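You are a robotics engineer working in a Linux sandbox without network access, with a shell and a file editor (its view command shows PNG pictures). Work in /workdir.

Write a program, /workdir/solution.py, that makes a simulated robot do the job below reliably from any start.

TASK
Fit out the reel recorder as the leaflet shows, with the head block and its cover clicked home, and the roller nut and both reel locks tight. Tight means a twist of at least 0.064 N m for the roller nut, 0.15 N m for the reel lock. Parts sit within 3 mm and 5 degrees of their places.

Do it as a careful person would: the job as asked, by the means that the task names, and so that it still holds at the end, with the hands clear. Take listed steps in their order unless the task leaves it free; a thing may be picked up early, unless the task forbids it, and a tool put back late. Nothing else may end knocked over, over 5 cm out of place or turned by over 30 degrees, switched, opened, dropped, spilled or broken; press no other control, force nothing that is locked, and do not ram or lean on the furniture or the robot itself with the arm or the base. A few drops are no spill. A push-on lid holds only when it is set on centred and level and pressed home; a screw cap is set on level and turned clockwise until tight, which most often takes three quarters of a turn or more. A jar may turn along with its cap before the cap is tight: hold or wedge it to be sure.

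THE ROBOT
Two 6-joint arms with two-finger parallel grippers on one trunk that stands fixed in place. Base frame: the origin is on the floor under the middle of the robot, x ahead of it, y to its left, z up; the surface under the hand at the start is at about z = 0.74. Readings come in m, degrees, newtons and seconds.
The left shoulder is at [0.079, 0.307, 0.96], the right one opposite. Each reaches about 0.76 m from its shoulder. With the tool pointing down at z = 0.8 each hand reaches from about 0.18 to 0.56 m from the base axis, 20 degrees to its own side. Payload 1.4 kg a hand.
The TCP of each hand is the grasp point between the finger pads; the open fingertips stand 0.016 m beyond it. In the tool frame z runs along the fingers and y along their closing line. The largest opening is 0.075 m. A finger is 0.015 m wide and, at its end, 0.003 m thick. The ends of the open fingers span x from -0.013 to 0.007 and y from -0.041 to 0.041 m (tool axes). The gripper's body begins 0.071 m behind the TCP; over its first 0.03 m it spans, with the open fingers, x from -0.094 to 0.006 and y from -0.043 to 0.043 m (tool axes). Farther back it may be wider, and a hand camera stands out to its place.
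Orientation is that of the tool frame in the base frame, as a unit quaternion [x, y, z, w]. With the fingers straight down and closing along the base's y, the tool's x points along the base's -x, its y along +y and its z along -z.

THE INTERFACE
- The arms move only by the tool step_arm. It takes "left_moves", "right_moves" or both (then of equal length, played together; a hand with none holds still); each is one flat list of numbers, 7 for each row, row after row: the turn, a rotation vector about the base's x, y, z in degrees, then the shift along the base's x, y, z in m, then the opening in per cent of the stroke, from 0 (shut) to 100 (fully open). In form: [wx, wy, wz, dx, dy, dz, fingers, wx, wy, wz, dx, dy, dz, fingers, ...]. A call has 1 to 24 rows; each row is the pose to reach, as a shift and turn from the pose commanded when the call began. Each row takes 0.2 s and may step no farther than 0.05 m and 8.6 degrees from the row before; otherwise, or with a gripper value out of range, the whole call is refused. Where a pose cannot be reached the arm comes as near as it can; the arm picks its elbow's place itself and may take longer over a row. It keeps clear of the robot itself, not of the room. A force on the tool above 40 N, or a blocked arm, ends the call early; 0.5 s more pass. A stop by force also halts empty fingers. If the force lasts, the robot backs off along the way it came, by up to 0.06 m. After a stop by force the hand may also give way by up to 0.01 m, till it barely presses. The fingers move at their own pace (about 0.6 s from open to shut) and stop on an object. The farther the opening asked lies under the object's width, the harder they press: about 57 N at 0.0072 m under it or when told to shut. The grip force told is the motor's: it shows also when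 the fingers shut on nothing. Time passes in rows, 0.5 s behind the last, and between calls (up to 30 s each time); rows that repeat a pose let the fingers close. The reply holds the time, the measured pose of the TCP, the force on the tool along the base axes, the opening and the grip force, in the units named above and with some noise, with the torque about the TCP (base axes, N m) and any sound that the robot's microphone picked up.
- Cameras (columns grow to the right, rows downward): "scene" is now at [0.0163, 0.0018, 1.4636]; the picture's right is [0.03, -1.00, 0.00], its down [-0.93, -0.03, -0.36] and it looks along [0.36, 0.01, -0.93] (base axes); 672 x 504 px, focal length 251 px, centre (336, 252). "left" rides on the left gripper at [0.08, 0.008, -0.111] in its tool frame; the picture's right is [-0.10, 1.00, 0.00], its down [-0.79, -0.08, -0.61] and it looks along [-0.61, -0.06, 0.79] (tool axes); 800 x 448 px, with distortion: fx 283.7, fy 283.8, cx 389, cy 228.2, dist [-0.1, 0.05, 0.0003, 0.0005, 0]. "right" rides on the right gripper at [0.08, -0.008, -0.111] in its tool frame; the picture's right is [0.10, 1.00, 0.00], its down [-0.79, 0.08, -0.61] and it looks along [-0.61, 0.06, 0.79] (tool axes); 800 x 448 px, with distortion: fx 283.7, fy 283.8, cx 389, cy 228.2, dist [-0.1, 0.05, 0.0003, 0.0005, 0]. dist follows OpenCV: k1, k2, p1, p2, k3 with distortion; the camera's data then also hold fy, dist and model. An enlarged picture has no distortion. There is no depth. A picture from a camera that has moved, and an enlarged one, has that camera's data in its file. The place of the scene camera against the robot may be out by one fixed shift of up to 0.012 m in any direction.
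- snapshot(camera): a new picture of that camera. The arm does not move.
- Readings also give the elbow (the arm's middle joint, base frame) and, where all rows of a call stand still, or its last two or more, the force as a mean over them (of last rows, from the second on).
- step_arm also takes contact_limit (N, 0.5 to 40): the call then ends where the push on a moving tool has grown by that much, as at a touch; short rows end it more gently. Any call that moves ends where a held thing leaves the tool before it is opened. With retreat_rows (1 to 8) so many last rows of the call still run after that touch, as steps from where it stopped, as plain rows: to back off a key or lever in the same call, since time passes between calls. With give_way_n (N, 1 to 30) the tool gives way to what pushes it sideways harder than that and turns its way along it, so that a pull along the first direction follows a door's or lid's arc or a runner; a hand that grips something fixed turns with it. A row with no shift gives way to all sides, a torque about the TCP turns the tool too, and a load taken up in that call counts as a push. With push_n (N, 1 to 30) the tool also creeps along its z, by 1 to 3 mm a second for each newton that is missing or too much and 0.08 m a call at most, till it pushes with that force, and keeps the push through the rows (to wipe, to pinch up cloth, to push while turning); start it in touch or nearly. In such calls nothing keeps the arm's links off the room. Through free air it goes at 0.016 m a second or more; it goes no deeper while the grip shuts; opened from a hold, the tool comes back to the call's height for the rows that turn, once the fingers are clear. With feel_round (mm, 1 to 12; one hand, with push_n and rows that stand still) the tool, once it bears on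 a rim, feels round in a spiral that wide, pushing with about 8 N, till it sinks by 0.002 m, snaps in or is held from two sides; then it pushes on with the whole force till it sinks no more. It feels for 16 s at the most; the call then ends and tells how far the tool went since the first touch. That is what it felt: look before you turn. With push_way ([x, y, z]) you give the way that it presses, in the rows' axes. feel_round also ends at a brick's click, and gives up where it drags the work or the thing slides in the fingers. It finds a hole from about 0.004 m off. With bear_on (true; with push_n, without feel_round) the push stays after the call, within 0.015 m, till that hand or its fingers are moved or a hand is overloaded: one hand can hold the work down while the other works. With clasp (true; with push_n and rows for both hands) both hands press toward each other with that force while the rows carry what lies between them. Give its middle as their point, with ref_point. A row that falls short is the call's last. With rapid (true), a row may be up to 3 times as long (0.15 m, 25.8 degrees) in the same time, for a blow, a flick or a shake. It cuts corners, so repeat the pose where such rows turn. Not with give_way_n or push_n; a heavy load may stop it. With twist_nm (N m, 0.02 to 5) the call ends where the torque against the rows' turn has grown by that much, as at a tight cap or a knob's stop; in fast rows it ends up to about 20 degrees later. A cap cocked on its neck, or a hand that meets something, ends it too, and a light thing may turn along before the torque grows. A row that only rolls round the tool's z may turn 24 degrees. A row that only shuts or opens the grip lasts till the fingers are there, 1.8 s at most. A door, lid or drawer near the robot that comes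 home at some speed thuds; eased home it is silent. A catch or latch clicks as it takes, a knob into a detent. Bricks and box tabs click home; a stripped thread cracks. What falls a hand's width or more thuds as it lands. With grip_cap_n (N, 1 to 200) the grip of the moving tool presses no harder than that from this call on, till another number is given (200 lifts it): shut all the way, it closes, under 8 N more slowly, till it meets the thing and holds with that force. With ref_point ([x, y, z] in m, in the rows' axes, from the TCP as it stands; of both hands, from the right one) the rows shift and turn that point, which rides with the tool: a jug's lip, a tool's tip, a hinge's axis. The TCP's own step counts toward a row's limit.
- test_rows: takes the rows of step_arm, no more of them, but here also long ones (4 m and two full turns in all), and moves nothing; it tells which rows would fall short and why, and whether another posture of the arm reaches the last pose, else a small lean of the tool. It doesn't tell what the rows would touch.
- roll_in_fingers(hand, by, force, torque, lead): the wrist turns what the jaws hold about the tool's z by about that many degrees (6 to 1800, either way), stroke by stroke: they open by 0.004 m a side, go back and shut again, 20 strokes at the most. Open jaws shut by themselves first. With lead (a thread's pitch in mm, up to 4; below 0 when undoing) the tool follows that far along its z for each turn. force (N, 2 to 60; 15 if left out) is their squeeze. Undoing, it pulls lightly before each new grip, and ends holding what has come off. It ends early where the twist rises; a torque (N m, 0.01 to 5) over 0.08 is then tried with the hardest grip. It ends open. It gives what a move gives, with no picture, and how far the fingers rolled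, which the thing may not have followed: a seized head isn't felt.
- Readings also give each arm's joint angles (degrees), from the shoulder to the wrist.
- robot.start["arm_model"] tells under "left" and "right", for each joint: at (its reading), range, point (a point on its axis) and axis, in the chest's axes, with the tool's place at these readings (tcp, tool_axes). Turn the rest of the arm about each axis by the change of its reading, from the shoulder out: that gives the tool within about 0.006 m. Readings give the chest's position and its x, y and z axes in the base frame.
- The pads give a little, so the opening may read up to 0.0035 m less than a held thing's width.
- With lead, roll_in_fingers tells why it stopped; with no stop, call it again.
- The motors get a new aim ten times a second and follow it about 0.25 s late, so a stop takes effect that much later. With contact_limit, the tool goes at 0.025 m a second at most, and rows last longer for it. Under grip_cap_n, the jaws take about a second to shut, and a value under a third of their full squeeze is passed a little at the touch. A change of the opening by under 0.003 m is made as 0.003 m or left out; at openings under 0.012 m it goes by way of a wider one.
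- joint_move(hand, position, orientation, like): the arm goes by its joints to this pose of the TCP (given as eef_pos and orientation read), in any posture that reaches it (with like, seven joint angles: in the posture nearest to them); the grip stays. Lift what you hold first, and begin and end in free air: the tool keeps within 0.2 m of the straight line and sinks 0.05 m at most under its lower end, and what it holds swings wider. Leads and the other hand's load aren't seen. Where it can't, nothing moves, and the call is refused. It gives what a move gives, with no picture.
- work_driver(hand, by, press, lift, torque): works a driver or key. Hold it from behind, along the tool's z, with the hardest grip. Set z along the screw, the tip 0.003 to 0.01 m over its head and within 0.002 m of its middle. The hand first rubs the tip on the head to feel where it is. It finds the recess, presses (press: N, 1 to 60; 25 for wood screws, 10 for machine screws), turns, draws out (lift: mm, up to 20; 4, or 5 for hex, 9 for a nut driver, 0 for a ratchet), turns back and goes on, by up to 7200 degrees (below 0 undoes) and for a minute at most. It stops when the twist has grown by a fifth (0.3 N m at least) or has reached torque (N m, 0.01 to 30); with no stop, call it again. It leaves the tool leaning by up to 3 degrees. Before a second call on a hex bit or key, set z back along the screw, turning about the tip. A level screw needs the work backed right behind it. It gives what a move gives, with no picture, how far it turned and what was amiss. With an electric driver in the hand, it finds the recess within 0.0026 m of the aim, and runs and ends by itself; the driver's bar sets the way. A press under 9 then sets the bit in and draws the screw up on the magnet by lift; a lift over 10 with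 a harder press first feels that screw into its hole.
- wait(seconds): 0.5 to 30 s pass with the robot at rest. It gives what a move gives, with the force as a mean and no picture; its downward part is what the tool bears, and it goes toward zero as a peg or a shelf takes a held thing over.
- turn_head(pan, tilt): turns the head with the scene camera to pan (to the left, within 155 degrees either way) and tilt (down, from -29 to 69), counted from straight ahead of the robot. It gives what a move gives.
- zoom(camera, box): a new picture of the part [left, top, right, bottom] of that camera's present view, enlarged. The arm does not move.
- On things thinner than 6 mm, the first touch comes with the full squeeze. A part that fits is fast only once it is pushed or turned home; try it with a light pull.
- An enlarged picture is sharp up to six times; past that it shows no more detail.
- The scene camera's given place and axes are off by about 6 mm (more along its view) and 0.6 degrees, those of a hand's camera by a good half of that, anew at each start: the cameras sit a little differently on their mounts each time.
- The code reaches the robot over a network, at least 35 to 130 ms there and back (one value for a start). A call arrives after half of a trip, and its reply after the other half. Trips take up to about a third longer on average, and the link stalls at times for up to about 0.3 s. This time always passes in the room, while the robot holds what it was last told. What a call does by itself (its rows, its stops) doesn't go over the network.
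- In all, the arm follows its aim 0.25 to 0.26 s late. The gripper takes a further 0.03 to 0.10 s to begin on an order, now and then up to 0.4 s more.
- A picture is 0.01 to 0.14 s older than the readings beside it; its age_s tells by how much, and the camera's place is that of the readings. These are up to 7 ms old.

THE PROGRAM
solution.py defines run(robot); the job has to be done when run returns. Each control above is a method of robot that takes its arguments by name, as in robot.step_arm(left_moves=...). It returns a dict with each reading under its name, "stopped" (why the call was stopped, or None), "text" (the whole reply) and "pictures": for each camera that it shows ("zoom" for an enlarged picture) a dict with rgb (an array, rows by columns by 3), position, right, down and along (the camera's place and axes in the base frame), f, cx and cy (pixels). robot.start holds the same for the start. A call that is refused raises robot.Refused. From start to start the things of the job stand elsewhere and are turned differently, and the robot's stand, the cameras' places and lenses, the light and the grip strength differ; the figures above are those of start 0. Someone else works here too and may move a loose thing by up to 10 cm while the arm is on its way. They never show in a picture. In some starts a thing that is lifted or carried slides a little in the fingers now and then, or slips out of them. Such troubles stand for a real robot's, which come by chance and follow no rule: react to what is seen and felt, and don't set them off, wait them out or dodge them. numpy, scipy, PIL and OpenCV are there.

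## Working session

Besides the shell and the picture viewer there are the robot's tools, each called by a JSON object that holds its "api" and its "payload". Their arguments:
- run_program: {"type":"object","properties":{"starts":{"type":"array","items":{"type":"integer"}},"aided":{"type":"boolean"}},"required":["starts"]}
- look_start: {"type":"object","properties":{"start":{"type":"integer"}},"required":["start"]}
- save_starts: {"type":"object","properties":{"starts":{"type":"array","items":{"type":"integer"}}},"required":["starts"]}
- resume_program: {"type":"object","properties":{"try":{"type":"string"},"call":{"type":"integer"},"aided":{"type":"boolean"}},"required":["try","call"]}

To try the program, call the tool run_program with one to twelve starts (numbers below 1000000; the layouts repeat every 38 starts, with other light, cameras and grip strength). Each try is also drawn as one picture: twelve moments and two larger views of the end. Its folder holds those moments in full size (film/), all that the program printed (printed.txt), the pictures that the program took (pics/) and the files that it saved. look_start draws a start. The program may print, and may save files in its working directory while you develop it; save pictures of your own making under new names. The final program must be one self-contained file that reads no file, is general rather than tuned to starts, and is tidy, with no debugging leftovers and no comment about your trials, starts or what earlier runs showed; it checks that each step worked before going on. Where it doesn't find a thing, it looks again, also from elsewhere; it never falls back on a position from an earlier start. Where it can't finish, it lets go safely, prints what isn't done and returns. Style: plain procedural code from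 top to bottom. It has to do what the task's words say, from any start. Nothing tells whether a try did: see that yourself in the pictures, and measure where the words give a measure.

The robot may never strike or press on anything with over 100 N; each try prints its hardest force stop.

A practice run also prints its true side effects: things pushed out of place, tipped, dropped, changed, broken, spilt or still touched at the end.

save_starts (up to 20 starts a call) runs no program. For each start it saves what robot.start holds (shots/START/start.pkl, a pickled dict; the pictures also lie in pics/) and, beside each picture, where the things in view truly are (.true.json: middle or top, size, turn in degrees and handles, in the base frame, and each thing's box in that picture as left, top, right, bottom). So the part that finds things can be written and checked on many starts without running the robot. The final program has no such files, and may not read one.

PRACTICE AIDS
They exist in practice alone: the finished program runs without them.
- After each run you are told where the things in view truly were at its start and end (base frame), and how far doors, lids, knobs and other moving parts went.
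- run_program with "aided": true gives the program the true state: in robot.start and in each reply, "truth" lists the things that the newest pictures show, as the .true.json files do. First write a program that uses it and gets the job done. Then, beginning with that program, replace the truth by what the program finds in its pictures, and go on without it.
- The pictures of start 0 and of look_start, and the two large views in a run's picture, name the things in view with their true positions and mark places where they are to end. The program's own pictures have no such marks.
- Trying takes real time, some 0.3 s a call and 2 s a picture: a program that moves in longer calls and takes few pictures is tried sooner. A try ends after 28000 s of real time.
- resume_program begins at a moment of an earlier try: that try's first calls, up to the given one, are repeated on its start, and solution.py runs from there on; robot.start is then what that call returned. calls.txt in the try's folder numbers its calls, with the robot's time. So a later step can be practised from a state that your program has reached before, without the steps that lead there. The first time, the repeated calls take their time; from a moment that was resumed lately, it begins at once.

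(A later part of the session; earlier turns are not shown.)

```bash
cd /workdir && cat src/a_geometry.py src/b_shapes.py src/d_arm.py src/e_motion.py
```

```text
import itertools
import math
from types import SimpleNamespace

import cv2
import numpy as np
from scipy.ndimage import map_coordinates
from scipy.optimize import least_squares
from scipy.spatial import ConvexHull
from scipy.spatial.transform import Rotation

MM = 0.001
DEG = math.pi / 180
HANDS = ("left", "right")
JOINT_AXES = (2, 1, 1, 1, 0, 2)
JOINT_SCATTER = np.array([0.13, 0.2, 0.25, 0.17, 0.13, 0.13]) * DEG
JOINT_STIFFNESS = np.array([80, 80, 80, 20, 10, 10])
STROKE = 0.075
LEAST_BEND = 10 * DEG
RELAY_COST = 7.0
HOVER = 0.004
TABLE_HEIGHT = 0.74
HEAD_POSES = ((7, 58), (-8, 62), (22, 55), (7, 48), (7, 68))
inv = np.linalg.inv
norm = np.linalg.norm


# ---------------------------------------------------------------- poses (4 x 4)

def frame(rotation=None, place=None):
    pose = np.eye(4)
    if rotation is not None:
        pose[:3, :3] = rotation
    if place is not None:
        pose[:3, 3] = place
    return pose


def shift(x, y, z):
    return frame(place=[x, y, z])


def turn(axis, angle):
    return frame(Rotation.from_euler(axis, angle).as_matrix())


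def apply(pose, points):
    return np.asarray(points) @ pose[:3, :3].T + pose[:3, 3]


def from_twist(twist):
    return frame(Rotation.from_rotvec(twist[3:]).as_matrix(), twist[:3])


def to_twist(pose):
    return np.r_[pose[:3, 3], Rotation.from_matrix(pose[:3, :3]).as_rotvec()]


def gap(start, end):
    """The shift and the turn, in base axes, that lead from one pose to another."""
    spin = Rotation.from_matrix(end[:3, :3] @ start[:3, :3].T).as_rotvec()
    return np.r_[end[:3, 3] - start[:3, 3], spin]


def moved(pose, step):
    return frame(Rotation.from_rotvec(step[3:]).as_matrix() @ pose[:3, :3], pose[:3, 3] + step[:3])


def heading(pose):
    return math.atan2(pose[1, 0], pose[0, 0])


def lean(pose):
    return math.acos(min(1.0, pose[2, 2]))


def wrap(angle, period=2 * math.pi):
    return (angle + period / 2) % period - period / 2


def upright(x, y, z, yaw=0.0):
    return shift(x, y, z) @ turn("z", yaw)


# ---------------------------------------------------------------- shapes (given in mm)
# A shape is a list of convex solids and flat loops.  "dark" is +1 where an outline is darker
# inside than outside, -1 where it is lighter, 0 where any change of colour will do, and None
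# for a solid that only hides other things.

def circle(x, y, radius, z, count=36, first=0.0, last=360.0):
    angles = np.linspace(first, last, count, endpoint=last - first < 360) * DEG
    return np.c_[x + radius * np.cos(angles), y + radius * np.sin(angles), np.full(count, z)]


def rectangle(x, y, half_x, half_y, z):
    return np.array([[x + a * half_x, y + b * half_y, z] for a, b in ((-1, -1), (1, -1), (1, 1), (-1, 1))], float)


def solid(corners, dark=0):
    points = np.vstack(corners) * MM
    planes = np.unique(ConvexHull(points).equations.round(7), axis=0)
    return SimpleNamespace(points=points, planes=planes, dark=dark, closed=True)


def loop(points, dark=0, closed=True):
    """An edge on a face that looks up; its inside lies to the left of its run."""
    return SimpleNamespace(points=np.array(points, float) * MM, planes=None, dark=dark, closed=closed)


def drum(x, y, profile, dark=0, count=36):
    return solid([circle(x, y, radius, z, count) for radius, z in profile], dark)


def slab(x, y, half_x, half_y, bottom, top, dark=0, bevel=0.0):
    corners = [rectangle(x, y, half_x, half_y, bottom), rectangle(x, y, half_x, half_y, top - bevel)]
    return solid(corners + [rectangle(x, y, half_x - bevel, half_y - bevel, top)], dark)


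def placed(shape, pose, hidden=False):
    """The shape in another frame; if hidden, only what it covers up."""
    result = []
    for piece in shape:
        if piece.planes is None and hidden:
            continue
        planes = None if piece.planes is None else piece.planes @ inv(pose)
        result.append(SimpleNamespace(points=apply(pose, piece.points), planes=planes,
                                      dark=None if hidden else piece.dark, closed=piece.closed))
    return result


def post(x, y, radius, bottom, top):
    return drum(x, y, [(radius + 0.3, bottom), (radius + 0.3, top)], None, 10)


DECK_HEIGHT = 0.070
POSTS = ((-77, 43, 6, 31), (77, 43, 6, 31), (-77, 43, 26, 6), (77, 43, 26, 6), (-117, -62, 5, 24), (117, -62, 5, 24),
         (61, -74, 5, 27), (61, -54, 4, 17), (-48, -66, 5, 18), (-8, -66, 5, 18))
DECK = [
    loop([(141, -104, 0), (141, 104, 0)], -1, False), loop([(-141, 104, 0), (-141, -104, 0)], -1, False),
    loop([(135, 110, 0), (-135, 110, 0)], -1, False), loop([(-135, -110, 0), (135, -110, 0)], -1, False),
    slab(-28, -66, 36, 17, 0, 6, 1, 1), post(-48, -66, 3, 6, 18), post(-8, -66, 2, 6, 18),
    post(61, -74, 3, 4, 27), post(61, -54, 3.5, 0, 17),
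    *(drum(x, 43, [(25.9, 0), (25.9, 5), (24.9, 6)], 1) for x in (-77, 77)),
    *(post(x, 43, 4, 6, 31) for x in (-77, 77)),
    *(drum(x, y, [(7.9, 0), (7.9, 3), (6.9, 4)], 1, 24) for x, y in ((-117, -62), (117, -62), (61, -74))),
    *(post(x, -62, 3, 4, 24) for x in (-117, 117)),
]


LEAFLET = [loop([(-212, 0, 2), (212, 0, 2), (212, 139, 274), (-212, 139, 274)], -1)]
LEAFLET_LEAN = 27 * DEG


def reel_shape():
    shape = [loop(circle(0, 0, 64.2, 12, 72)), loop(circle(0, 0, 4.25, 12, 20)), drum(0, 0, [(22.7, 0), (22.7, 12)], None, 20)]
    for middle in (0, 180):
        window = np.vstack([circle(0, 0, 58.1, 12, 20, middle - 53, middle + 53), circle(0, 0, 22.7, 12, 12, middle - 48, middle + 48)[::-1]])
        blade = np.vstack([circle(0, 0, 63.7, 12, 6, middle + 53, middle + 127), circle(0, 0, 22, 12, 2, middle + 48, middle + 132)])
        shape += [loop(window), solid([blade, blade - [0, 0, 12]], None)]
    return shape


def kind(shape, size, period, grips, low, colour, ring):
    """Size: half length, half width and height.  Period: the turn after which the part looks the same.
    Grips: (heading of the closing line, width).  Low: the finger tips' height over the part's foot.
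    The colour shows on a ring of this radius on the top.
    """
    return SimpleNamespace(shape=shape, half=np.array(size[:2]) * MM, height=size[2] * MM, round=size[0] == size[1], period=period * DEG,
                           grips=[(angle * DEG, width * MM) for angle, width in grips], low=low * MM, colour=colour, ring=ring)


# Colours are given against the table's, as logarithms: lightness, red over green, blue over green.
WOOD, BLACK = (0, 0, 0), (-1.65, -0.17, 0.3)
KINDS = {
    "guide roller": kind(
        [drum(0, 0, [(11.33, 0.3), (11.33, 3.2)]), drum(0, 0, [(9.2, 2), (9.2, 12)], None, 16), drum(0, 0, [(11.3, 12.5), (11.3, 15.4)], None),
         loop(circle(0, 0, 10.75, 16), 1), loop(circle(0, 0, 10.75, 3.85), 1), loop(circle(0, 0, 3.35, 16, 20))],
        (11, 11, 16), 0, [(0, 22)], 2.5, (-0.6, 0.1, -0.9), 7.5),
    "pinch roller": kind(
        [drum(0, 0, [(14.42, 0.5), (14.42, 11.3), (13.7, 12)], 1), loop(circle(0, 0, 6.6, 12, 24), -1), loop(circle(0, 0, 3.35, 12, 20))],
        (14, 14, 12), 0, [(0, 28)], 2.5, BLACK, 10.5),
    "roller nut": kind(
        [drum(0, 0, [(10.6, 3.8), (10.6, 13)]), loop(circle(0, 0, 9.85, 14)), loop(circle(0, 0, 3.35, 14, 20))],
        (10, 10, 14), 0, [(0, 20)], 3.5, (0.1, -0.17, 0.29), 7),
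    "reel lock": kind(
        [drum(0, 0, [(15.25, 4.1), (15.25, 16.8), (14.3, 18)]), loop(circle(0, 0, 14.85, 17.4), -1), loop(circle(0, 0, 4.35, 18, 20), 1)],
        (15, 15, 18), 0, [(0, 29)], 4.5, (0.36, -0.21, 0.35), 9.5),
    "head block": kind(
        [slab(0, 1.6, 30, 10.4, 0, 19), loop(rectangle(0, 1.6, 30, 10.4, 19)), slab(0, -11, 23, 3, 3, 16, None),
         loop(circle(-20, 0, 3.33, 19, 20), 1), loop(circle(20, 0, 2.35, 19, 16), 1)],
        (30, 14, 19), 360, [(90, 26), (0, 60)], 4.5, (-0.6, -0.77, -0.15), 7.5),
    "head cover": kind(
        [slab(0, 0, 39.4, 20.4, 0.3, 32, 1, 0.6), loop(rectangle(0, 0, 34, 6.25, 32), -1)],
        (39.5, 20.5, 32), 180, [(90, 41)], 12, (-1.3, -0.14, 0.27), 16),
    "red reel": kind(reel_shape(), (64, 64, 12), 180, [(0, 47)], 2.5, (-0.55, 0.87, 0.19), 15),
    "blue reel": kind(reel_shape(), (64, 64, 12), 180, [(0, 45)], 2.5, (-0.5, -0.7, 0.87), 15),
}
PLAIN_REEL = [loop(circle(0, 0, 64.2, 12, 72)), drum(0, 0, [(64, 0), (64, 12)], None)]

# A finger's cross-sections from its tip: z, front x, back x, thickness.
FINGER = ((16, 6, -4.6, 1.9), (14.5, 7, -7.5, 2.4), (-9.8, 7, -25, 6.6), (-30, 7, -38.4, 14.6), (-70, 7, -90, 30))


def finger_piece(side, opening, levels, spare, dark):
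    corners = [(x, side * (opening / MM / 2 + y), z + spare) for z, front, back, thick in levels
               for x in (front + spare, back - spare) for y in (-spare, thick + spare)]
    return solid([corners], dark)


def finger_shape(opening):
    return [finger_piece(side, opening, *piece) for side in (-1, 1) for piece in ((FINGER[:3], 0, 1), (FINGER[2:], 1, None))]


def hand_shape(opening):
    """What fingers and gripper body hide, in the tool frame."""
    fingers = [finger_piece(side, opening, levels, 0.8, None) for side in (-1, 1) for levels in (FINGER[:3], FINGER[2:])]
    return fingers + [slab(-44, 0, 56, 52, -130, -66, None)]


# The leaflet's steps: kind, seat on the deck (mm), top of the pin that it goes over (mm), thread pitch (mm), twist (N m).
STEPS = (("guide roller", (-117, -62, 4), 24, 0, 0), ("guide roller", (117, -62, 4), 24, 0, 0),
         ("head block", (-28, -66, 6), 18, 0, 0), ("head cover", (-28, -66, 0), 6, 0, 0),
         ("pinch roller", (61, -74, 4), 27, 0, 0), ("roller nut", (61, -74, 16), 27, 1.0, 0.064),
         ("red reel", (-77, 43, 6), 31, 0, 0), ("blue reel", (77, 43, 6), 31, 0, 0),
         ("reel lock", (-77, 43, 18), 31, 1.25, 0.15), ("reel lock", (77, 43, 18), 31, 1.25, 0.15))
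THREAD_TURNS = 6
BLOCK_TOP = 0.025


# ---------------------------------------------------------------- the arms' geometry
# Six angles describe an arm: swing, shoulder, elbow, wrist pitch, wrist side tilt and roll.

def axis_turns(axis, angles):
    first, second = (axis + 1) % 3, (axis + 2) % 3
    poses = np.zeros(np.shape(angles) + (4, 4))
    poses[..., axis, axis] = poses[..., 3, 3] = 1
    poses[..., first, first] = poses[..., second, second] = np.cos(angles)
    poses[..., second, first], poses[..., first, second] = np.sin(angles), -np.sin(angles)
    return poses


def joint_frames(arm, angles):
    """The frames of the six joints and of the tool, for one set of angles or many."""
    out, upper, fore, wrist = arm.lengths
    links = (arm.base, (out, 0, 0), (0, 0, upper), (0, 0, fore), (0, 0, wrist), (0, 0, 0))
    pose, frames = np.eye(4), []
    for index, (link, axis) in enumerate(zip(links, JOINT_AXES)):
        pose = pose @ shift(*link) @ axis_turns(axis, np.asarray(angles)[..., index])
        frames.append(pose)
    return frames + [pose @ shift(*arm.tip)]


def forward(arm, angles):
    return joint_frames(arm, angles)[-1]


def inverse(arm, poses, least_bend=0.0):
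    """The angles for one tool pose or many; the elbow bends the least where a pose is too far."""
    out, upper, fore, wrist = arm.lengths
    centre = poses[..., :3, 3] - poses[..., :3, :3] @ arm.tip - arm.base
    swing = np.arctan2(centre[..., 1], centre[..., 0])
    local = axis_turns(2, -swing) @ poses
    pitch = np.arctan2(local[..., 0, 2], local[..., 2, 2]) % (2 * math.pi)
    far = np.hypot(centre[..., 0], centre[..., 1]) - out - wrist * np.sin(pitch)
    high = centre[..., 2] - wrist * np.cos(pitch)
    elbow = np.arccos(np.clip((far ** 2 + high ** 2 - upper ** 2 - fore ** 2) / (2 * upper * fore), -1, math.cos(least_bend)))
    shoulder = np.arctan2(far, high) - np.arctan2(fore * np.sin(elbow), upper + fore * np.cos(elbow))
    side = -np.arcsin(np.clip(local[..., 1, 2], -1, 1))
    roll = np.arctan2(local[..., 1, 0], local[..., 1, 1])
    return np.stack([swing, shoulder, elbow, pitch - shoulder - elbow, side, roll], -1)


def read_pose(reply, hand):
    return frame(Rotation.from_quat(reply[f"{hand}_orientation"]).as_matrix(), reply[f"{hand}_eef_pos"])


def make_arm(start, hand):
    model = start["arm_model"][hand]
    points, axes, ranges, readings = (np.delete(model[key], 2, 0) for key in ("point", "axis", "range", "at"))
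    wrist = points[4] + axes[4] * ((points[5] - points[4]) @ axes[4])
    arm = SimpleNamespace(
        hand=hand, base=np.array(start["chest position"]) + [*points[0, :2], points[1, 2]],
        lengths=[norm((points[1] - points[0])[:2]), norm(points[2] - points[1]), norm(points[3] - points[2]), norm(wrist - points[3])],
        tip=np.array(model["tool_axes"]) @ (model["tcp"] - wrist))
    arm.angles = inverse(arm, read_pose(start, hand))
    own_axes = [pose[:3, axis] for pose, axis in zip(joint_frames(arm, arm.angles), JOINT_AXES)]
    arm.scale = np.sign((own_axes * axes).sum(1)) * DEG
    arm.zero = arm.angles - arm.scale * readings
    arm.limits = np.sort(arm.zero + arm.scale * ranges.T, axis=0)
    arm.stuck, arm.adrift = np.zeros(6), False
    arm.aim, arm.fingers, arm.opening, arm.held = arm.angles.copy(), 100.0, start[f"{hand}_opening"], None
    arm.offsets, arm.sag = np.zeros(6), np.zeros(3)
    arm.given_mount = inv(read_pose(start, hand)) @ prepare(start["pictures"][hand]).pose
    arm.mount, arm.mount_share = arm.given_mount, 0.0
    return arm


def tool_pose(arm, angles=None):
    """Where the tool truly is, by the present calibration."""
    return shift(*arm.sag) @ forward(arm, (arm.angles if angles is None else angles) + arm.offsets)


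def angles_for(arm, poses):
    return inverse(arm, shift(*-arm.sag) @ poses) - arm.offsets


def within_reach(arm, poses, least_bend):
    """Angles for poses that may be too far, and are then fallen short of."""
    angles = inverse(arm, shift(*-arm.sag) @ poses, least_bend + max(0.0, arm.offsets[2])) - arm.offsets
    return np.clip(angles, arm.limits[0] + 2 * DEG, arm.limits[1] - 2 * DEG)


def jacobian(arm, angles, point):
    """How a point that rides with the tool shifts, and how the tool turns, with each joint."""
    frames = joint_frames(arm, angles + arm.offsets)
    axes = np.array([pose[:3, axis] for pose, axis in zip(frames, JOINT_AXES)])
    levers = point - arm.sag - np.array([pose[:3, 3] for pose in frames[:6]])
    return np.vstack([np.cross(axes, levers).T, axes.T])


def update_angles(arm, angles, pose, doubt):
    """Takes on angles, known so well, after matching them to a pose as the motors read it."""
    sharpness = 1 / np.array([0.05 * MM] * 3 + [0.08 * DEG] * 3)
    slopes = jacobian(arm, angles, tool_pose(arm, angles)[:3, 3]) * sharpness[:, None]
    miss = gap(forward(arm, angles), pose) * sharpness
    arm.angles = angles + np.linalg.solve(slopes.T @ slopes + np.eye(6) / doubt ** 2, slopes.T @ miss)


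def held_pose(arm):
    return tool_pose(arm) @ arm.holding


# ---------------------------------------------------------------- moving
# Each joint trails its aim by its friction, so every aim is set that much ahead.

def lead_for(angles, sense):
    friction = np.array([0.3, 0.85 + 0.75 * abs(math.sin(angles[1])), 0.75, 0.6, 0.6, 0.55])
    return (sense * friction - [0, 0.15, 0.15, 0, 0, 0]) * DEG


def take_readings(job, reply):
    job.reply = reply
    job.clicked = job.clicked or "snap" in reply["text"] or "click" in reply["text"]
    for arm in job.arms:
        angles = arm.zero + arm.scale * np.delete(reply[f"{arm.hand}_joint angles"], 2)
        update_angles(arm, angles, read_pose(reply, arm.hand), 0.06 * DEG)
        arm.opening = reply[f"{arm.hand}_opening"]
    return reply


def rest(job, seconds=0.5):
    return take_readings(job, job.robot.wait(seconds=seconds))


def row_lengths(arm, path, stride, sweep):
    poses = forward(arm, path)
    steps = np.array([gap(before, after) for before, after in zip(poses, poses[1:])])
    return np.maximum(norm(steps[:, :3], axis=1) / stride, norm(steps[:, 3:], axis=1) / sweep)


def send(job, arm, aims, **options):
    """Plays joint aims as rows, and tells whether they ran to their end."""
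    aims = np.vstack([arm.aim, np.clip(aims, arm.limits[0] + 0.5 * DEG, arm.limits[1] - 0.5 * DEG)])
    while (lengths := row_lengths(arm, aims, 0.047, 8.2 * DEG)).max() > 1:
        long = np.flatnonzero(lengths > 1)
        aims = np.insert(aims, long + 1, (aims[long] + aims[long + 1]) / 2, 0)
    for batch in np.array_split(aims[1:], math.ceil((len(aims) - 1) / 24)):
        origin = forward(arm, arm.aim)
        steps = [gap(origin, pose) for pose in forward(arm, batch)]
        rows = [float(value) for step in steps for value in (*step[3:] / DEG, *step[:3], arm.fingers)]
        reply = take_readings(job, job.robot.step_arm(**{f"{arm.hand}_moves": rows}, **options))
        arm.aim, arm.adrift = batch[-1], arm.adrift or "out of reach" in reply["text"]
        trace(job, arm, "send", len(batch), options)  # DEV
        if reply["stopped"]:
            for each in job.arms:
                each.aim, each.adrift = each.angles.copy(), False
            return False
    return True


def take_bearings(job, arm):
    """After a row fell short the commanded pose is unknown: sets it anew, in free air."""
    pose = forward(arm, arm.angles)
    try:
        reply = job.robot.joint_move(hand=arm.hand, position=pose[:3, 3].tolist(), like=list(job.reply[f"{arm.hand}_joint angles"]),
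                                     orientation=Rotation.from_matrix(pose[:3, :3]).as_quat().tolist())
    except job.robot.Refused:
        return
    arm.aim, arm.adrift = arm.angles.copy(), False
    take_readings(job, reply)
    trace(job, arm, "bearings")  # DEV


def bearing(arm, angles, force):
    """How far the joints' springs must be wound for the finger tips to exert a force."""
    return jacobian(arm, angles, apply(tool_pose(arm, angles), [0, 0, 0.012]))[:3].T @ force / JOINT_STIFFNESS


def follow(job, arm, path, stride=0.035, hold=1, down=0.0, **options):
    """Leads the arm through a list of joint angles and eases it in at the end, bearing down so hard."""
    path = np.vstack([arm.angles, path])
    path = np.vstack([path[:1]] + [np.linspace(before, after, 5)[1:] for before, after in zip(path, path[1:])])
    marks = np.r_[0, np.cumsum(row_lengths(arm, path, stride, min(7 * DEG, stride * 4)) + 1e-9)]
    count = math.ceil(marks[-1])
    stops = marks[-1] / count * np.r_[0.4, np.arange(1, count), count - 0.3, count]
    goals = np.array([np.interp(stops, marks, column) for column in path.T]).T
    anchor, sense, aims = path[0], np.zeros(6), []
    for goal in goals:
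        moving = np.abs(goal - anchor) > 0.02 * DEG
        sense, anchor = np.where(moving, np.sign(goal - anchor), sense), np.where(moving, goal, anchor)
        aims.append(goal + lead_for(goal, sense) + arm.stuck * (arm.stuck * sense > 0) + bearing(arm, goal, [0, 0, -down]))
    done = send(job, arm, aims + aims[-1:] * hold, **options)
    stayed = np.abs(arm.angles - path[0]) < 0.06 * DEG
    arm.stuck = stayed * sense * np.minimum(np.maximum(arm.stuck * sense, 0) + 0.15 * DEG, 0.6 * DEG)
    return done


def straight(job, arm, goal, stride=0.02, **options):
    """Moves the tool along a straight line."""
    here = tool_pose(arm)
    step = gap(here, goal)
    count = math.ceil(norm(step[:3]) / 0.01 + norm(step[3:]) / 0.1) + 1
    poses = np.array([moved(here, step * part) for part in np.linspace(0, 1, count + 1)[1:]])
    return follow(job, arm, within_reach(arm, poses, LEAST_BEND / 2), stride, **options)


def nudge(job, arm, miss, weights, point):
    """Takes out a miss (shift of a point, turn) with the joints that can do it most exactly."""
    slopes, miss = weights @ jacobian(arm, arm.angles, point), weights @ miss
    best = None
    for joints in itertools.product((False, True), repeat=6):
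        used = slopes * joints
        change = np.linalg.solve(used.T @ used + np.eye(6) / (8 * DEG) ** 2, used.T @ miss)
        cost = ((used @ change - miss) ** 2).sum() + ((used * JOINT_SCATTER) ** 2).sum()
        if any(joints) and (best is None or cost < best[0]):
            best = cost, change
    follow(job, arm, [arm.angles + best[1]], 0.01, hold=2)


def settle(job, arm, goal, riding, allowed, slant=(0, 0), tries=8):
    """Brings a frame that rides with the tool to a goal.

    Allowed are the misses across, in height, in tilt and in heading; with a slant, a miss
    across counts from the line that rises at that slant from the goal.
    """
    weights = np.diag(1 / np.array(allowed)[[0, 0, 1, 2, 2, 3]])
    weights[:2, 2] = -np.array(slant) / allowed[0]
    for attempt in range(tries + 1):
        here = tool_pose(arm) @ riding
        miss = gap(here, goal)
        sizes = weights @ miss
        note("  settle", attempt, sizes * np.array(allowed)[[0, 0, 1, 2, 2, 3]] * [1e3, 1e3, 1e3, 57, 57, 57])  # DEV
        if max(norm(sizes[:2]), abs(sizes[2]), norm(sizes[3:5]), abs(sizes[5])) < 1 + attempt / 16:
            return attempt
        if attempt < tries:
            nudge(job, arm, miss, weights, here[:3, 3])
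    return tries + 1


def press(job, arm, angles, force):
    """Bears down with about this force where the arm has these angles; the joints' springs give the force."""
    wound = bearing(arm, angles, [0, 0, -force])
    aim = angles + wound + lead_for(angles, np.clip(wound * JOINT_STIFFNESS / 0.3, -1, 1)) * (force > 0)
    return send(job, arm, list(np.linspace(arm.aim, aim, 4)[1:]) + [aim] * 2)


def grip(job, arm, opening, **options):
    """Sets the fingers and waits for them, while the arm pushes no way."""
    arm.fingers = float(np.clip(100 * opening / STROKE, 0, 100))
    send(job, arm, [arm.angles] * (3 if opening else 6), **options)
```

```bash
cd /workdir && cat src/c_vision.py src/f_looking.py
```

```text
# ---------------------------------------------------------------- pictures

def prepare(picture):
    """A picture with its camera's pose and its colours on a scale that light does not change."""
    axes = np.array([picture["right"], picture["down"], picture["along"]], float).T
    rgb = np.asarray(picture["rgb"], np.float32)
    return SimpleNamespace(
        pose=frame(Rotation.from_matrix(axes).as_matrix(), picture["position"]),
        focal=np.array([picture["f"], picture.get("fy", picture["f"])]),
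        centre=np.array([picture["cx"], picture["cy"]]) - 0.5, dist=picture.get("dist"),
        size=np.array(rgb.shape[1::-1]), rgb=cv2.GaussianBlur(rgb, (0, 0), 0.8))


def pixels(view, points):
    """Where points, given in the camera's frame, show in the picture."""
    flat = points[..., :2] / np.maximum(points[..., 2:], 0.005)
    if view.dist is not None:
        k1, k2, p1, p2 = view.dist[:4]
        x, y = flat[..., 0], flat[..., 1]
        r2 = x * x + y * y
        scale = 1 + k1 * r2 + k2 * r2 * r2
        flat = np.stack([x * scale + 2 * p1 * x * y + p2 * (r2 + 2 * x * x),
                         y * scale + p1 * (r2 + 2 * y * y) + 2 * p2 * x * y], -1)
    return flat * view.focal + view.centre


def colours_at(image, spots):
    spots = np.asarray(spots, np.float32)
    return cv2.remap(image, spots[..., 0], spots[..., 1], cv2.INTER_LINEAR, borderMode=cv2.BORDER_REPLICATE)


def covered(points, eye, shape):
    """Which points lie behind a solid of the shape, seen from the eye."""
    hidden = np.zeros(len(points), bool)
    rays = points - eye
    reach = 1 - 0.6 * MM / norm(rays, axis=1)
    for piece in shape:
        if piece.planes is None:
            continue
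        rate = rays @ piece.planes[:, :3].T
        height = piece.planes[:, :3] @ eye + piece.planes[:, 3] + 0.1 * MM
        crossing = -height / np.where(np.abs(rate) < 1e-12, 1e-12, rate)
        enters = np.where(rate < 0, crossing, 0).max(1)
        leaves = np.where(rate >= 0, crossing, 9).min(1)
        hidden |= enters < np.minimum(leaves, reach)
    return hidden


def outline(view, shape, pose, blockers=(), spacing=4.0):
    """Points on the visible edges of a shape, with their pixels and outward normals.

    The pose leads from the shape's frame to the camera's; blockers are in the camera's frame.
    """
    eye = inv(pose)[:3, 3]
    starts, ends, dark = [], [], []
    for piece in shape:
        seen = apply(pose, piece.points)
        if piece.dark is None or seen[:, 2].max() < 0.03:
            continue
        ring = piece.points
        if piece.planes is not None:
            if seen[:, 2].min() < 0.01:
                continue
            flat = (seen[:, :2] / seen[:, 2:] * 1000).astype(np.float32)
            ring = ring[cv2.convexHull(flat, clockwise=True, returnPoints=False).ravel()]
        count = len(ring) - (not piece.closed)
        starts.append(ring[:count])
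        ends.append(np.roll(ring, -1, 0)[:count])
        dark.append(np.full(count, piece.dark))
    if not starts:
        return SimpleNamespace(points=np.zeros((0, 3)), spots=np.zeros((0, 2)), normals=np.zeros((0, 2)), dark=np.zeros(0))
    starts, ends, dark = np.vstack(starts), np.vstack(ends), np.concatenate(dark)
    depth = np.maximum(norm((starts + ends) / 2 - eye, axis=1), 0.08)
    total = np.r_[0, np.cumsum(norm(ends - starts, axis=1) * view.focal[0] / depth)]
    marks = np.arange(spacing / 2, total[-1], spacing)
    index = np.searchsorted(total, marks) - 1
    runs = (ends - starts)[index]
    points = starts[index] + runs * ((marks - total[index]) / np.diff(total)[index])[:, None]
    seen = apply(pose, points)
    spots = pixels(view, seen)
    along = pixels(view, apply(pose, points + runs * 0.001)) - spots
    normals = np.c_[-along[:, 1], along[:, 0]] / (norm(along, axis=1)[:, None] + 1e-12)
    keep = (seen[:, 2] > 0.03) & (spots > 3).all(1) & (spots < view.size - 4).all(1)
    keep[keep] = ~covered(points[keep], eye, shape) & ~covered(seen[keep], np.zeros(3), blockers)
    return SimpleNamespace(points=points[keep], spots=spots[keep], normals=normals[keep], dark=dark[index][keep])


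def edge_strength(inner, outer, dark):
    """How much two colours differ, in the sense that is expected."""
    change = (outer - inner) / ((outer + inner) / 2 + 25)
    level = (outer.min(-1) - inner.min(-1)) / ((outer.min(-1) + inner.min(-1)) / 2 + 25)
    tint = change - change.mean(-1, keepdims=True)
    either = np.sqrt((change ** 2).mean(-1) + 3 * (tint ** 2).mean(-1))
    return np.where(dark == 0, either, level * dark)


def find_edges(view, edge, reach):
    """For each outline point: the offset along its normal to the best edge, and its strength."""
    steps = np.arange(-math.ceil(reach) - 2, math.ceil(reach) + 2.1, 0.5)
    lines = edge.spots[:, None] + edge.normals[:, None] * steps[None, :, None]
    sideways = edge.normals[:, None, ::-1] * [1, -1]
    profile = sum(colours_at(view.rgb, lines + k * sideways) for k in (-1, 0, 1)) / 3
    inner, outer, steps = profile[:, :-4], profile[:, 4:], steps[2:-2]
    strength = edge_strength(inner, outer, edge.dark[:, None])
    slope = np.where(edge.dark[:, None] == 0, norm(outer - inner, axis=2), (outer.min(2) - inner.min(2)) * edge.dark[:, None])
    peak = (slope[:, 1:-1] >= slope[:, :-2]) & (slope[:, 1:-1] > slope[:, 2:])
    merit = np.tanh(strength[:, 1:-1] / 0.25) * np.exp(-0.7 * (steps[1:-1] / reach) ** 2) * peak
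    best = merit.argmax(1) + 1
    rows = np.arange(len(best))
    before, here, after = (slope[rows, best + k] for k in (-1, 0, 1))
    fine = np.clip(0.5 * (before - after) / np.minimum(before - 2 * here + after, -1e-6), -1, 1)
    return steps[best] + 0.5 * fine, np.where(merit.max(1) > 0, strength[rows, best], 0)


def refine(views, shape, pose, spread, blockers=(), reaches=(6, 4, 2.5, 1.5, 1.0), prior=None):
    """Fits a shape's pose in the camera's frame to the edges in views taken from one place.

    Spread is how far (shift, turn; in the shape's axes) it may lie from the prior; reaches are
    the search lengths in thousandths of a radian times four, about one plain pixel each.
    """
    prior = pose if prior is None else prior
    nudges = [from_twist(1e-5 * unit) for unit in np.eye(6)]
    share = count = 0
    information = np.diag(1 / np.square(spread))
    for reach in reaches:
        found = []
        for view in views:
            edge = outline(view, shape, pose, blockers)
            if len(edge.points):
                span = max(1.5, reach * view.focal[0] / 284)
                offsets, strength = find_edges(view, edge, span)
                goals = edge.spots + edge.normals * offsets[:, None]
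                found.append((view, edge, goals, np.tanh(strength / 0.15) * (strength > 0.04), span))
        if not found:
            return SimpleNamespace(pose=pose, share=0.0, count=0, doubt=np.array(spread))
        for _ in range(4):
            information = np.diag(1 / np.square(spread))
            pull = -information @ to_twist(inv(prior) @ pose)
            good = count = 0
            for view, edge, goals, trust, span in found:
                misses = [((goals - pixels(view, apply(pose @ nudge, edge.points))) * edge.normals).sum(1)
                          for nudge in [np.eye(4)] + nudges]
                slopes = (misses[0][:, None] - np.array(misses[1:]).T) / 1e-5
                width = max(0.6, span / 3)
                weights = trust / (1 + (misses[0] / width) ** 2) ** 2 / (2 * width) ** 2
                information = information + slopes.T @ (slopes * weights[:, None])
                pull = pull + slopes.T @ (weights * misses[0])
                good += ((np.abs(misses[0]) < 0.8 + view.focal[0] / 1200) & (trust > 0)).sum()
                count += len(trust)
            pose = pose @ from_twist(np.linalg.solve(information, pull))
        share = good / count
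    return SimpleNamespace(pose=pose, share=share, count=count, doubt=np.sqrt(np.diag(inv(information))))


def scan(view, shape, pose, reach, step, yaws=(0.0,), blockers=(), keep=3):
    """Slides and turns a shape in its own plane; gives the poses whose outline fits best."""
    ticks = np.arange(-reach, reach + step / 2, step)
    grid = np.stack([*np.meshgrid(ticks, ticks), np.zeros((len(ticks),) * 2)], -1).reshape(-1, 3)
    half = max(1.0, 0.7 * step * view.focal[0] / norm(pose[:3, 3]))
    smooth = cv2.GaussianBlur(view.rgb, (0, 0), 0.6 * half)
    results = []
    for yaw in yaws:
        turned = pose @ turn("z", yaw)
        edge = outline(view, shape, turned, blockers, 2.0)
        if len(edge.points) < 8:
            continue
        pick = np.linspace(0, len(edge.points) - 1, min(120, len(edge.points))).astype(int)
        spots = pixels(view, apply(turned, edge.points[pick])[None] + (grid @ pose[:3, :3].T)[:, None])
        reach_out = edge.normals[pick] * half
        strength = edge_strength(colours_at(smooth, spots - reach_out), colours_at(smooth, spots + reach_out), edge.dark[pick])
        inside = (spots > 0).all(2) & (spots < view.size).all(2)
        score = (np.tanh(strength / 0.3) * inside).mean(1).reshape(len(ticks), -1).astype(np.float32)
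        peaks = np.flatnonzero(score >= cv2.dilate(score, np.ones((5, 5), np.uint8)))
        for index in peaks[np.argsort(-score.ravel()[peaks])[:keep]]:
            results.append((score.ravel()[index], pose @ shift(*grid[index]) @ turn("z", yaw)))
    results.sort(key=lambda result: -result[0])
    return [result[1] for result in results[:keep]]


# ---------------------------------------------------------------- looking with the hands' cameras

def look(job, arm):
    """A picture from a hand's camera, placed by the present calibration."""
    view = prepare(job.robot.snapshot(camera=arm.hand)["pictures"][arm.hand])
    update_angles(arm, arm.angles, view.pose @ inv(arm.given_mount), 0.12 * DEG)
    view.pose = tool_pose(arm) @ arm.mount
    view.hand = placed(hand_shape(arm.opening), inv(arm.mount))
    return view


def enlarge(job, camera, view, points, most=5.0):
    """An enlarged picture of what lies round these points (base frame)."""
    spots = pixels(view, apply(inv(view.pose), points))
    scale = np.clip(1 / (np.ptp(spots, axis=0) / view.size).max(), 1, most)
    half = view.size / scale / 2
    middle = np.clip((spots.min(0) + spots.max(0)) / 2, half, view.size - half)
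    box = [int(value) for value in (*middle - half, *middle + half)]
    close = prepare(job.robot.zoom(camera=camera, box=box)["pictures"]["zoom"])
    close.pose = view.pose
    return close


def box_corners(kind, spare=0.0):
    half = (kind.half + spare) / MM
    return np.vstack([rectangle(0, 0, *half, z) for z in (-spare / MM, (kind.height + spare) / MM)]) * MM


def fit_mount(arm, view):
    """Finds from the open fingers in a picture where the camera truly sits on the hand."""
    shape, prior = finger_shape(arm.opening), inv(arm.given_mount)
    for seed in ((0, 0, 0), (0, 3, 0), (0, -3, 0), (3, 0, 3), (-3, 0, -3), (3, 0, -3), (-3, 0, 3)):
        fit = refine([view], shape, prior @ shift(*np.array(seed) * MM), [0.004] * 3 + [0.003] * 3, (), (12, 8, 6, 4, 2.5, 1.5, 1), prior)
        if fit.share > arm.mount_share:
            arm.mount, arm.mount_share = inv(fit.pose), fit.share
        if arm.mount_share > 0.9:
            break


def plain_shape(kind):
    """A reel may turn and is a mere drum when it is not the thing looked for."""
    return PLAIN_REEL if kind.round and kind.period else kind.shape


def deck_shape(job):
    """The deck with all that has been fitted to it."""
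    return DECK + [piece for part in job.parts if part.seated for piece in placed(plain_shape(part.kind), part.seat)]


def sight_deck(job, view, reach=0.0, blockers=()):
    """Fits the deck in a hand's picture, in the camera's frame; None where it does not show."""
    shape, guess, blockers = deck_shape(job), inv(view.pose) @ job.recorder, view.hand + list(blockers)
    fit = refine([view], shape, guess, [0.02] * 3 + [0.06] * 3, blockers, (10, 8, 6, 4, 2.5, 1.5, 1))
    if reach and fit.share < 0.8:
        for seed in scan(view, shape, guess, reach, 0.003, np.arange(-6, 7, 3) * DEG, blockers):
            other = refine([view], shape, seed, [0.02] * 3 + [0.06] * 3, blockers, (10, 8, 6, 4, 2.5, 1.5, 1))
            fit = max(fit, other, key=lambda each: each.share)
    note("  deck", round(fit.share, 2), fit.count, tw(inv(guess) @ fit.pose), fit.doubt * [1e3, 1e3, 1e3, 57, 57, 57])  # DEV
    return fit if fit.share > 0.55 and fit.count > 60 else None


def calibrate(job, arm, view, fit):
    """Adds a sighting of the deck, and fits both arms' joint offsets and sag and the recorder's place to all of them."""
    job.sightings.append((arm, arm.angles.copy(), fit))
    spread = np.r_[[0.01, 0.01, 2 * DEG], 2 * ([1.5 * DEG] * 6 + [0.001, 0.001, 0.006])]

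    def use(values):
        x, y, yaw = job.surveyed + values[:3] * spread[:3]
        job.recorder = upright(x, y, job.table + DECK_HEIGHT, yaw)
        for each, own in zip(job.arms, (values * spread)[3:].reshape(2, 9)):
            each.offsets, each.sag = own[:6], own[6:]

    def misses(values):
        use(values)
        found = [to_twist(inv(tool_pose(each, angles)) @ job.recorder @ inv(each.mount @ seen.pose))
                 / np.hypot([0.001] * 3 + [0.3 * DEG] * 3, seen.doubt[[0, 0, 2, 3, 3, 5]]) for each, angles, seen in job.sightings]
        return np.concatenate(found + [values])

    job.calibration = least_squares(misses, job.calibration, loss="soft_l1", f_scale=2.0, max_nfev=8).x
    use(job.calibration)
    view.pose = tool_pose(arm) @ arm.mount


def likeness(colours, table, colour):
    """How well colours match one that is given against the table's."""
    ratio = np.log((colours + 2) / (table + 2))
    tints = np.stack([ratio.mean(-1), ratio[..., 0] - ratio[..., 1], ratio[..., 2] - ratio[..., 1]], -1)
    return np.exp(-0.5 * (((tints - colour) / (np.array([0.3, 0.1, 0.1]) + 0.17 * np.abs(colour))) ** 2).sum(-1))


def top_colour(view, kind, pose):
    """The colour of a part's top, if it has this pose in the camera's frame."""
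    return np.median(colours_at(view.rgb, pixels(view, apply(pose, circle(0, 0, kind.ring, kind.height / MM)[None] * MM)))[0], 0)


def fit_part(view, kind, guess, spread, blockers, reach, yaws=(0.0,)):
    """The best fit of a part near a guess, both in the camera's frame."""
    seeds = [guess] + scan(view, kind.shape, guess, reach, max(0.0007, reach / 12), yaws, blockers)
    spread = [*spread[:5], spread[5] if kind.period else 1e-4]
    fits = [refine([view], kind.shape, seed, spread, blockers, (4, 3, 2, 1.5, 1, 0.6, 0.4)) for seed in seeds]
    best = max(fits, key=lambda fit: fit.share).pose
    for step in (-0.005, 0.005):
        seed = shift(*best[:3, 3] / norm(best[:3, 3]) * step) @ best
        fits.append(refine([view], kind.shape, seed, spread, blockers, (2, 1.5, 1, 0.6, 0.4), best))
    return max(fits, key=lambda fit: fit.share)
```

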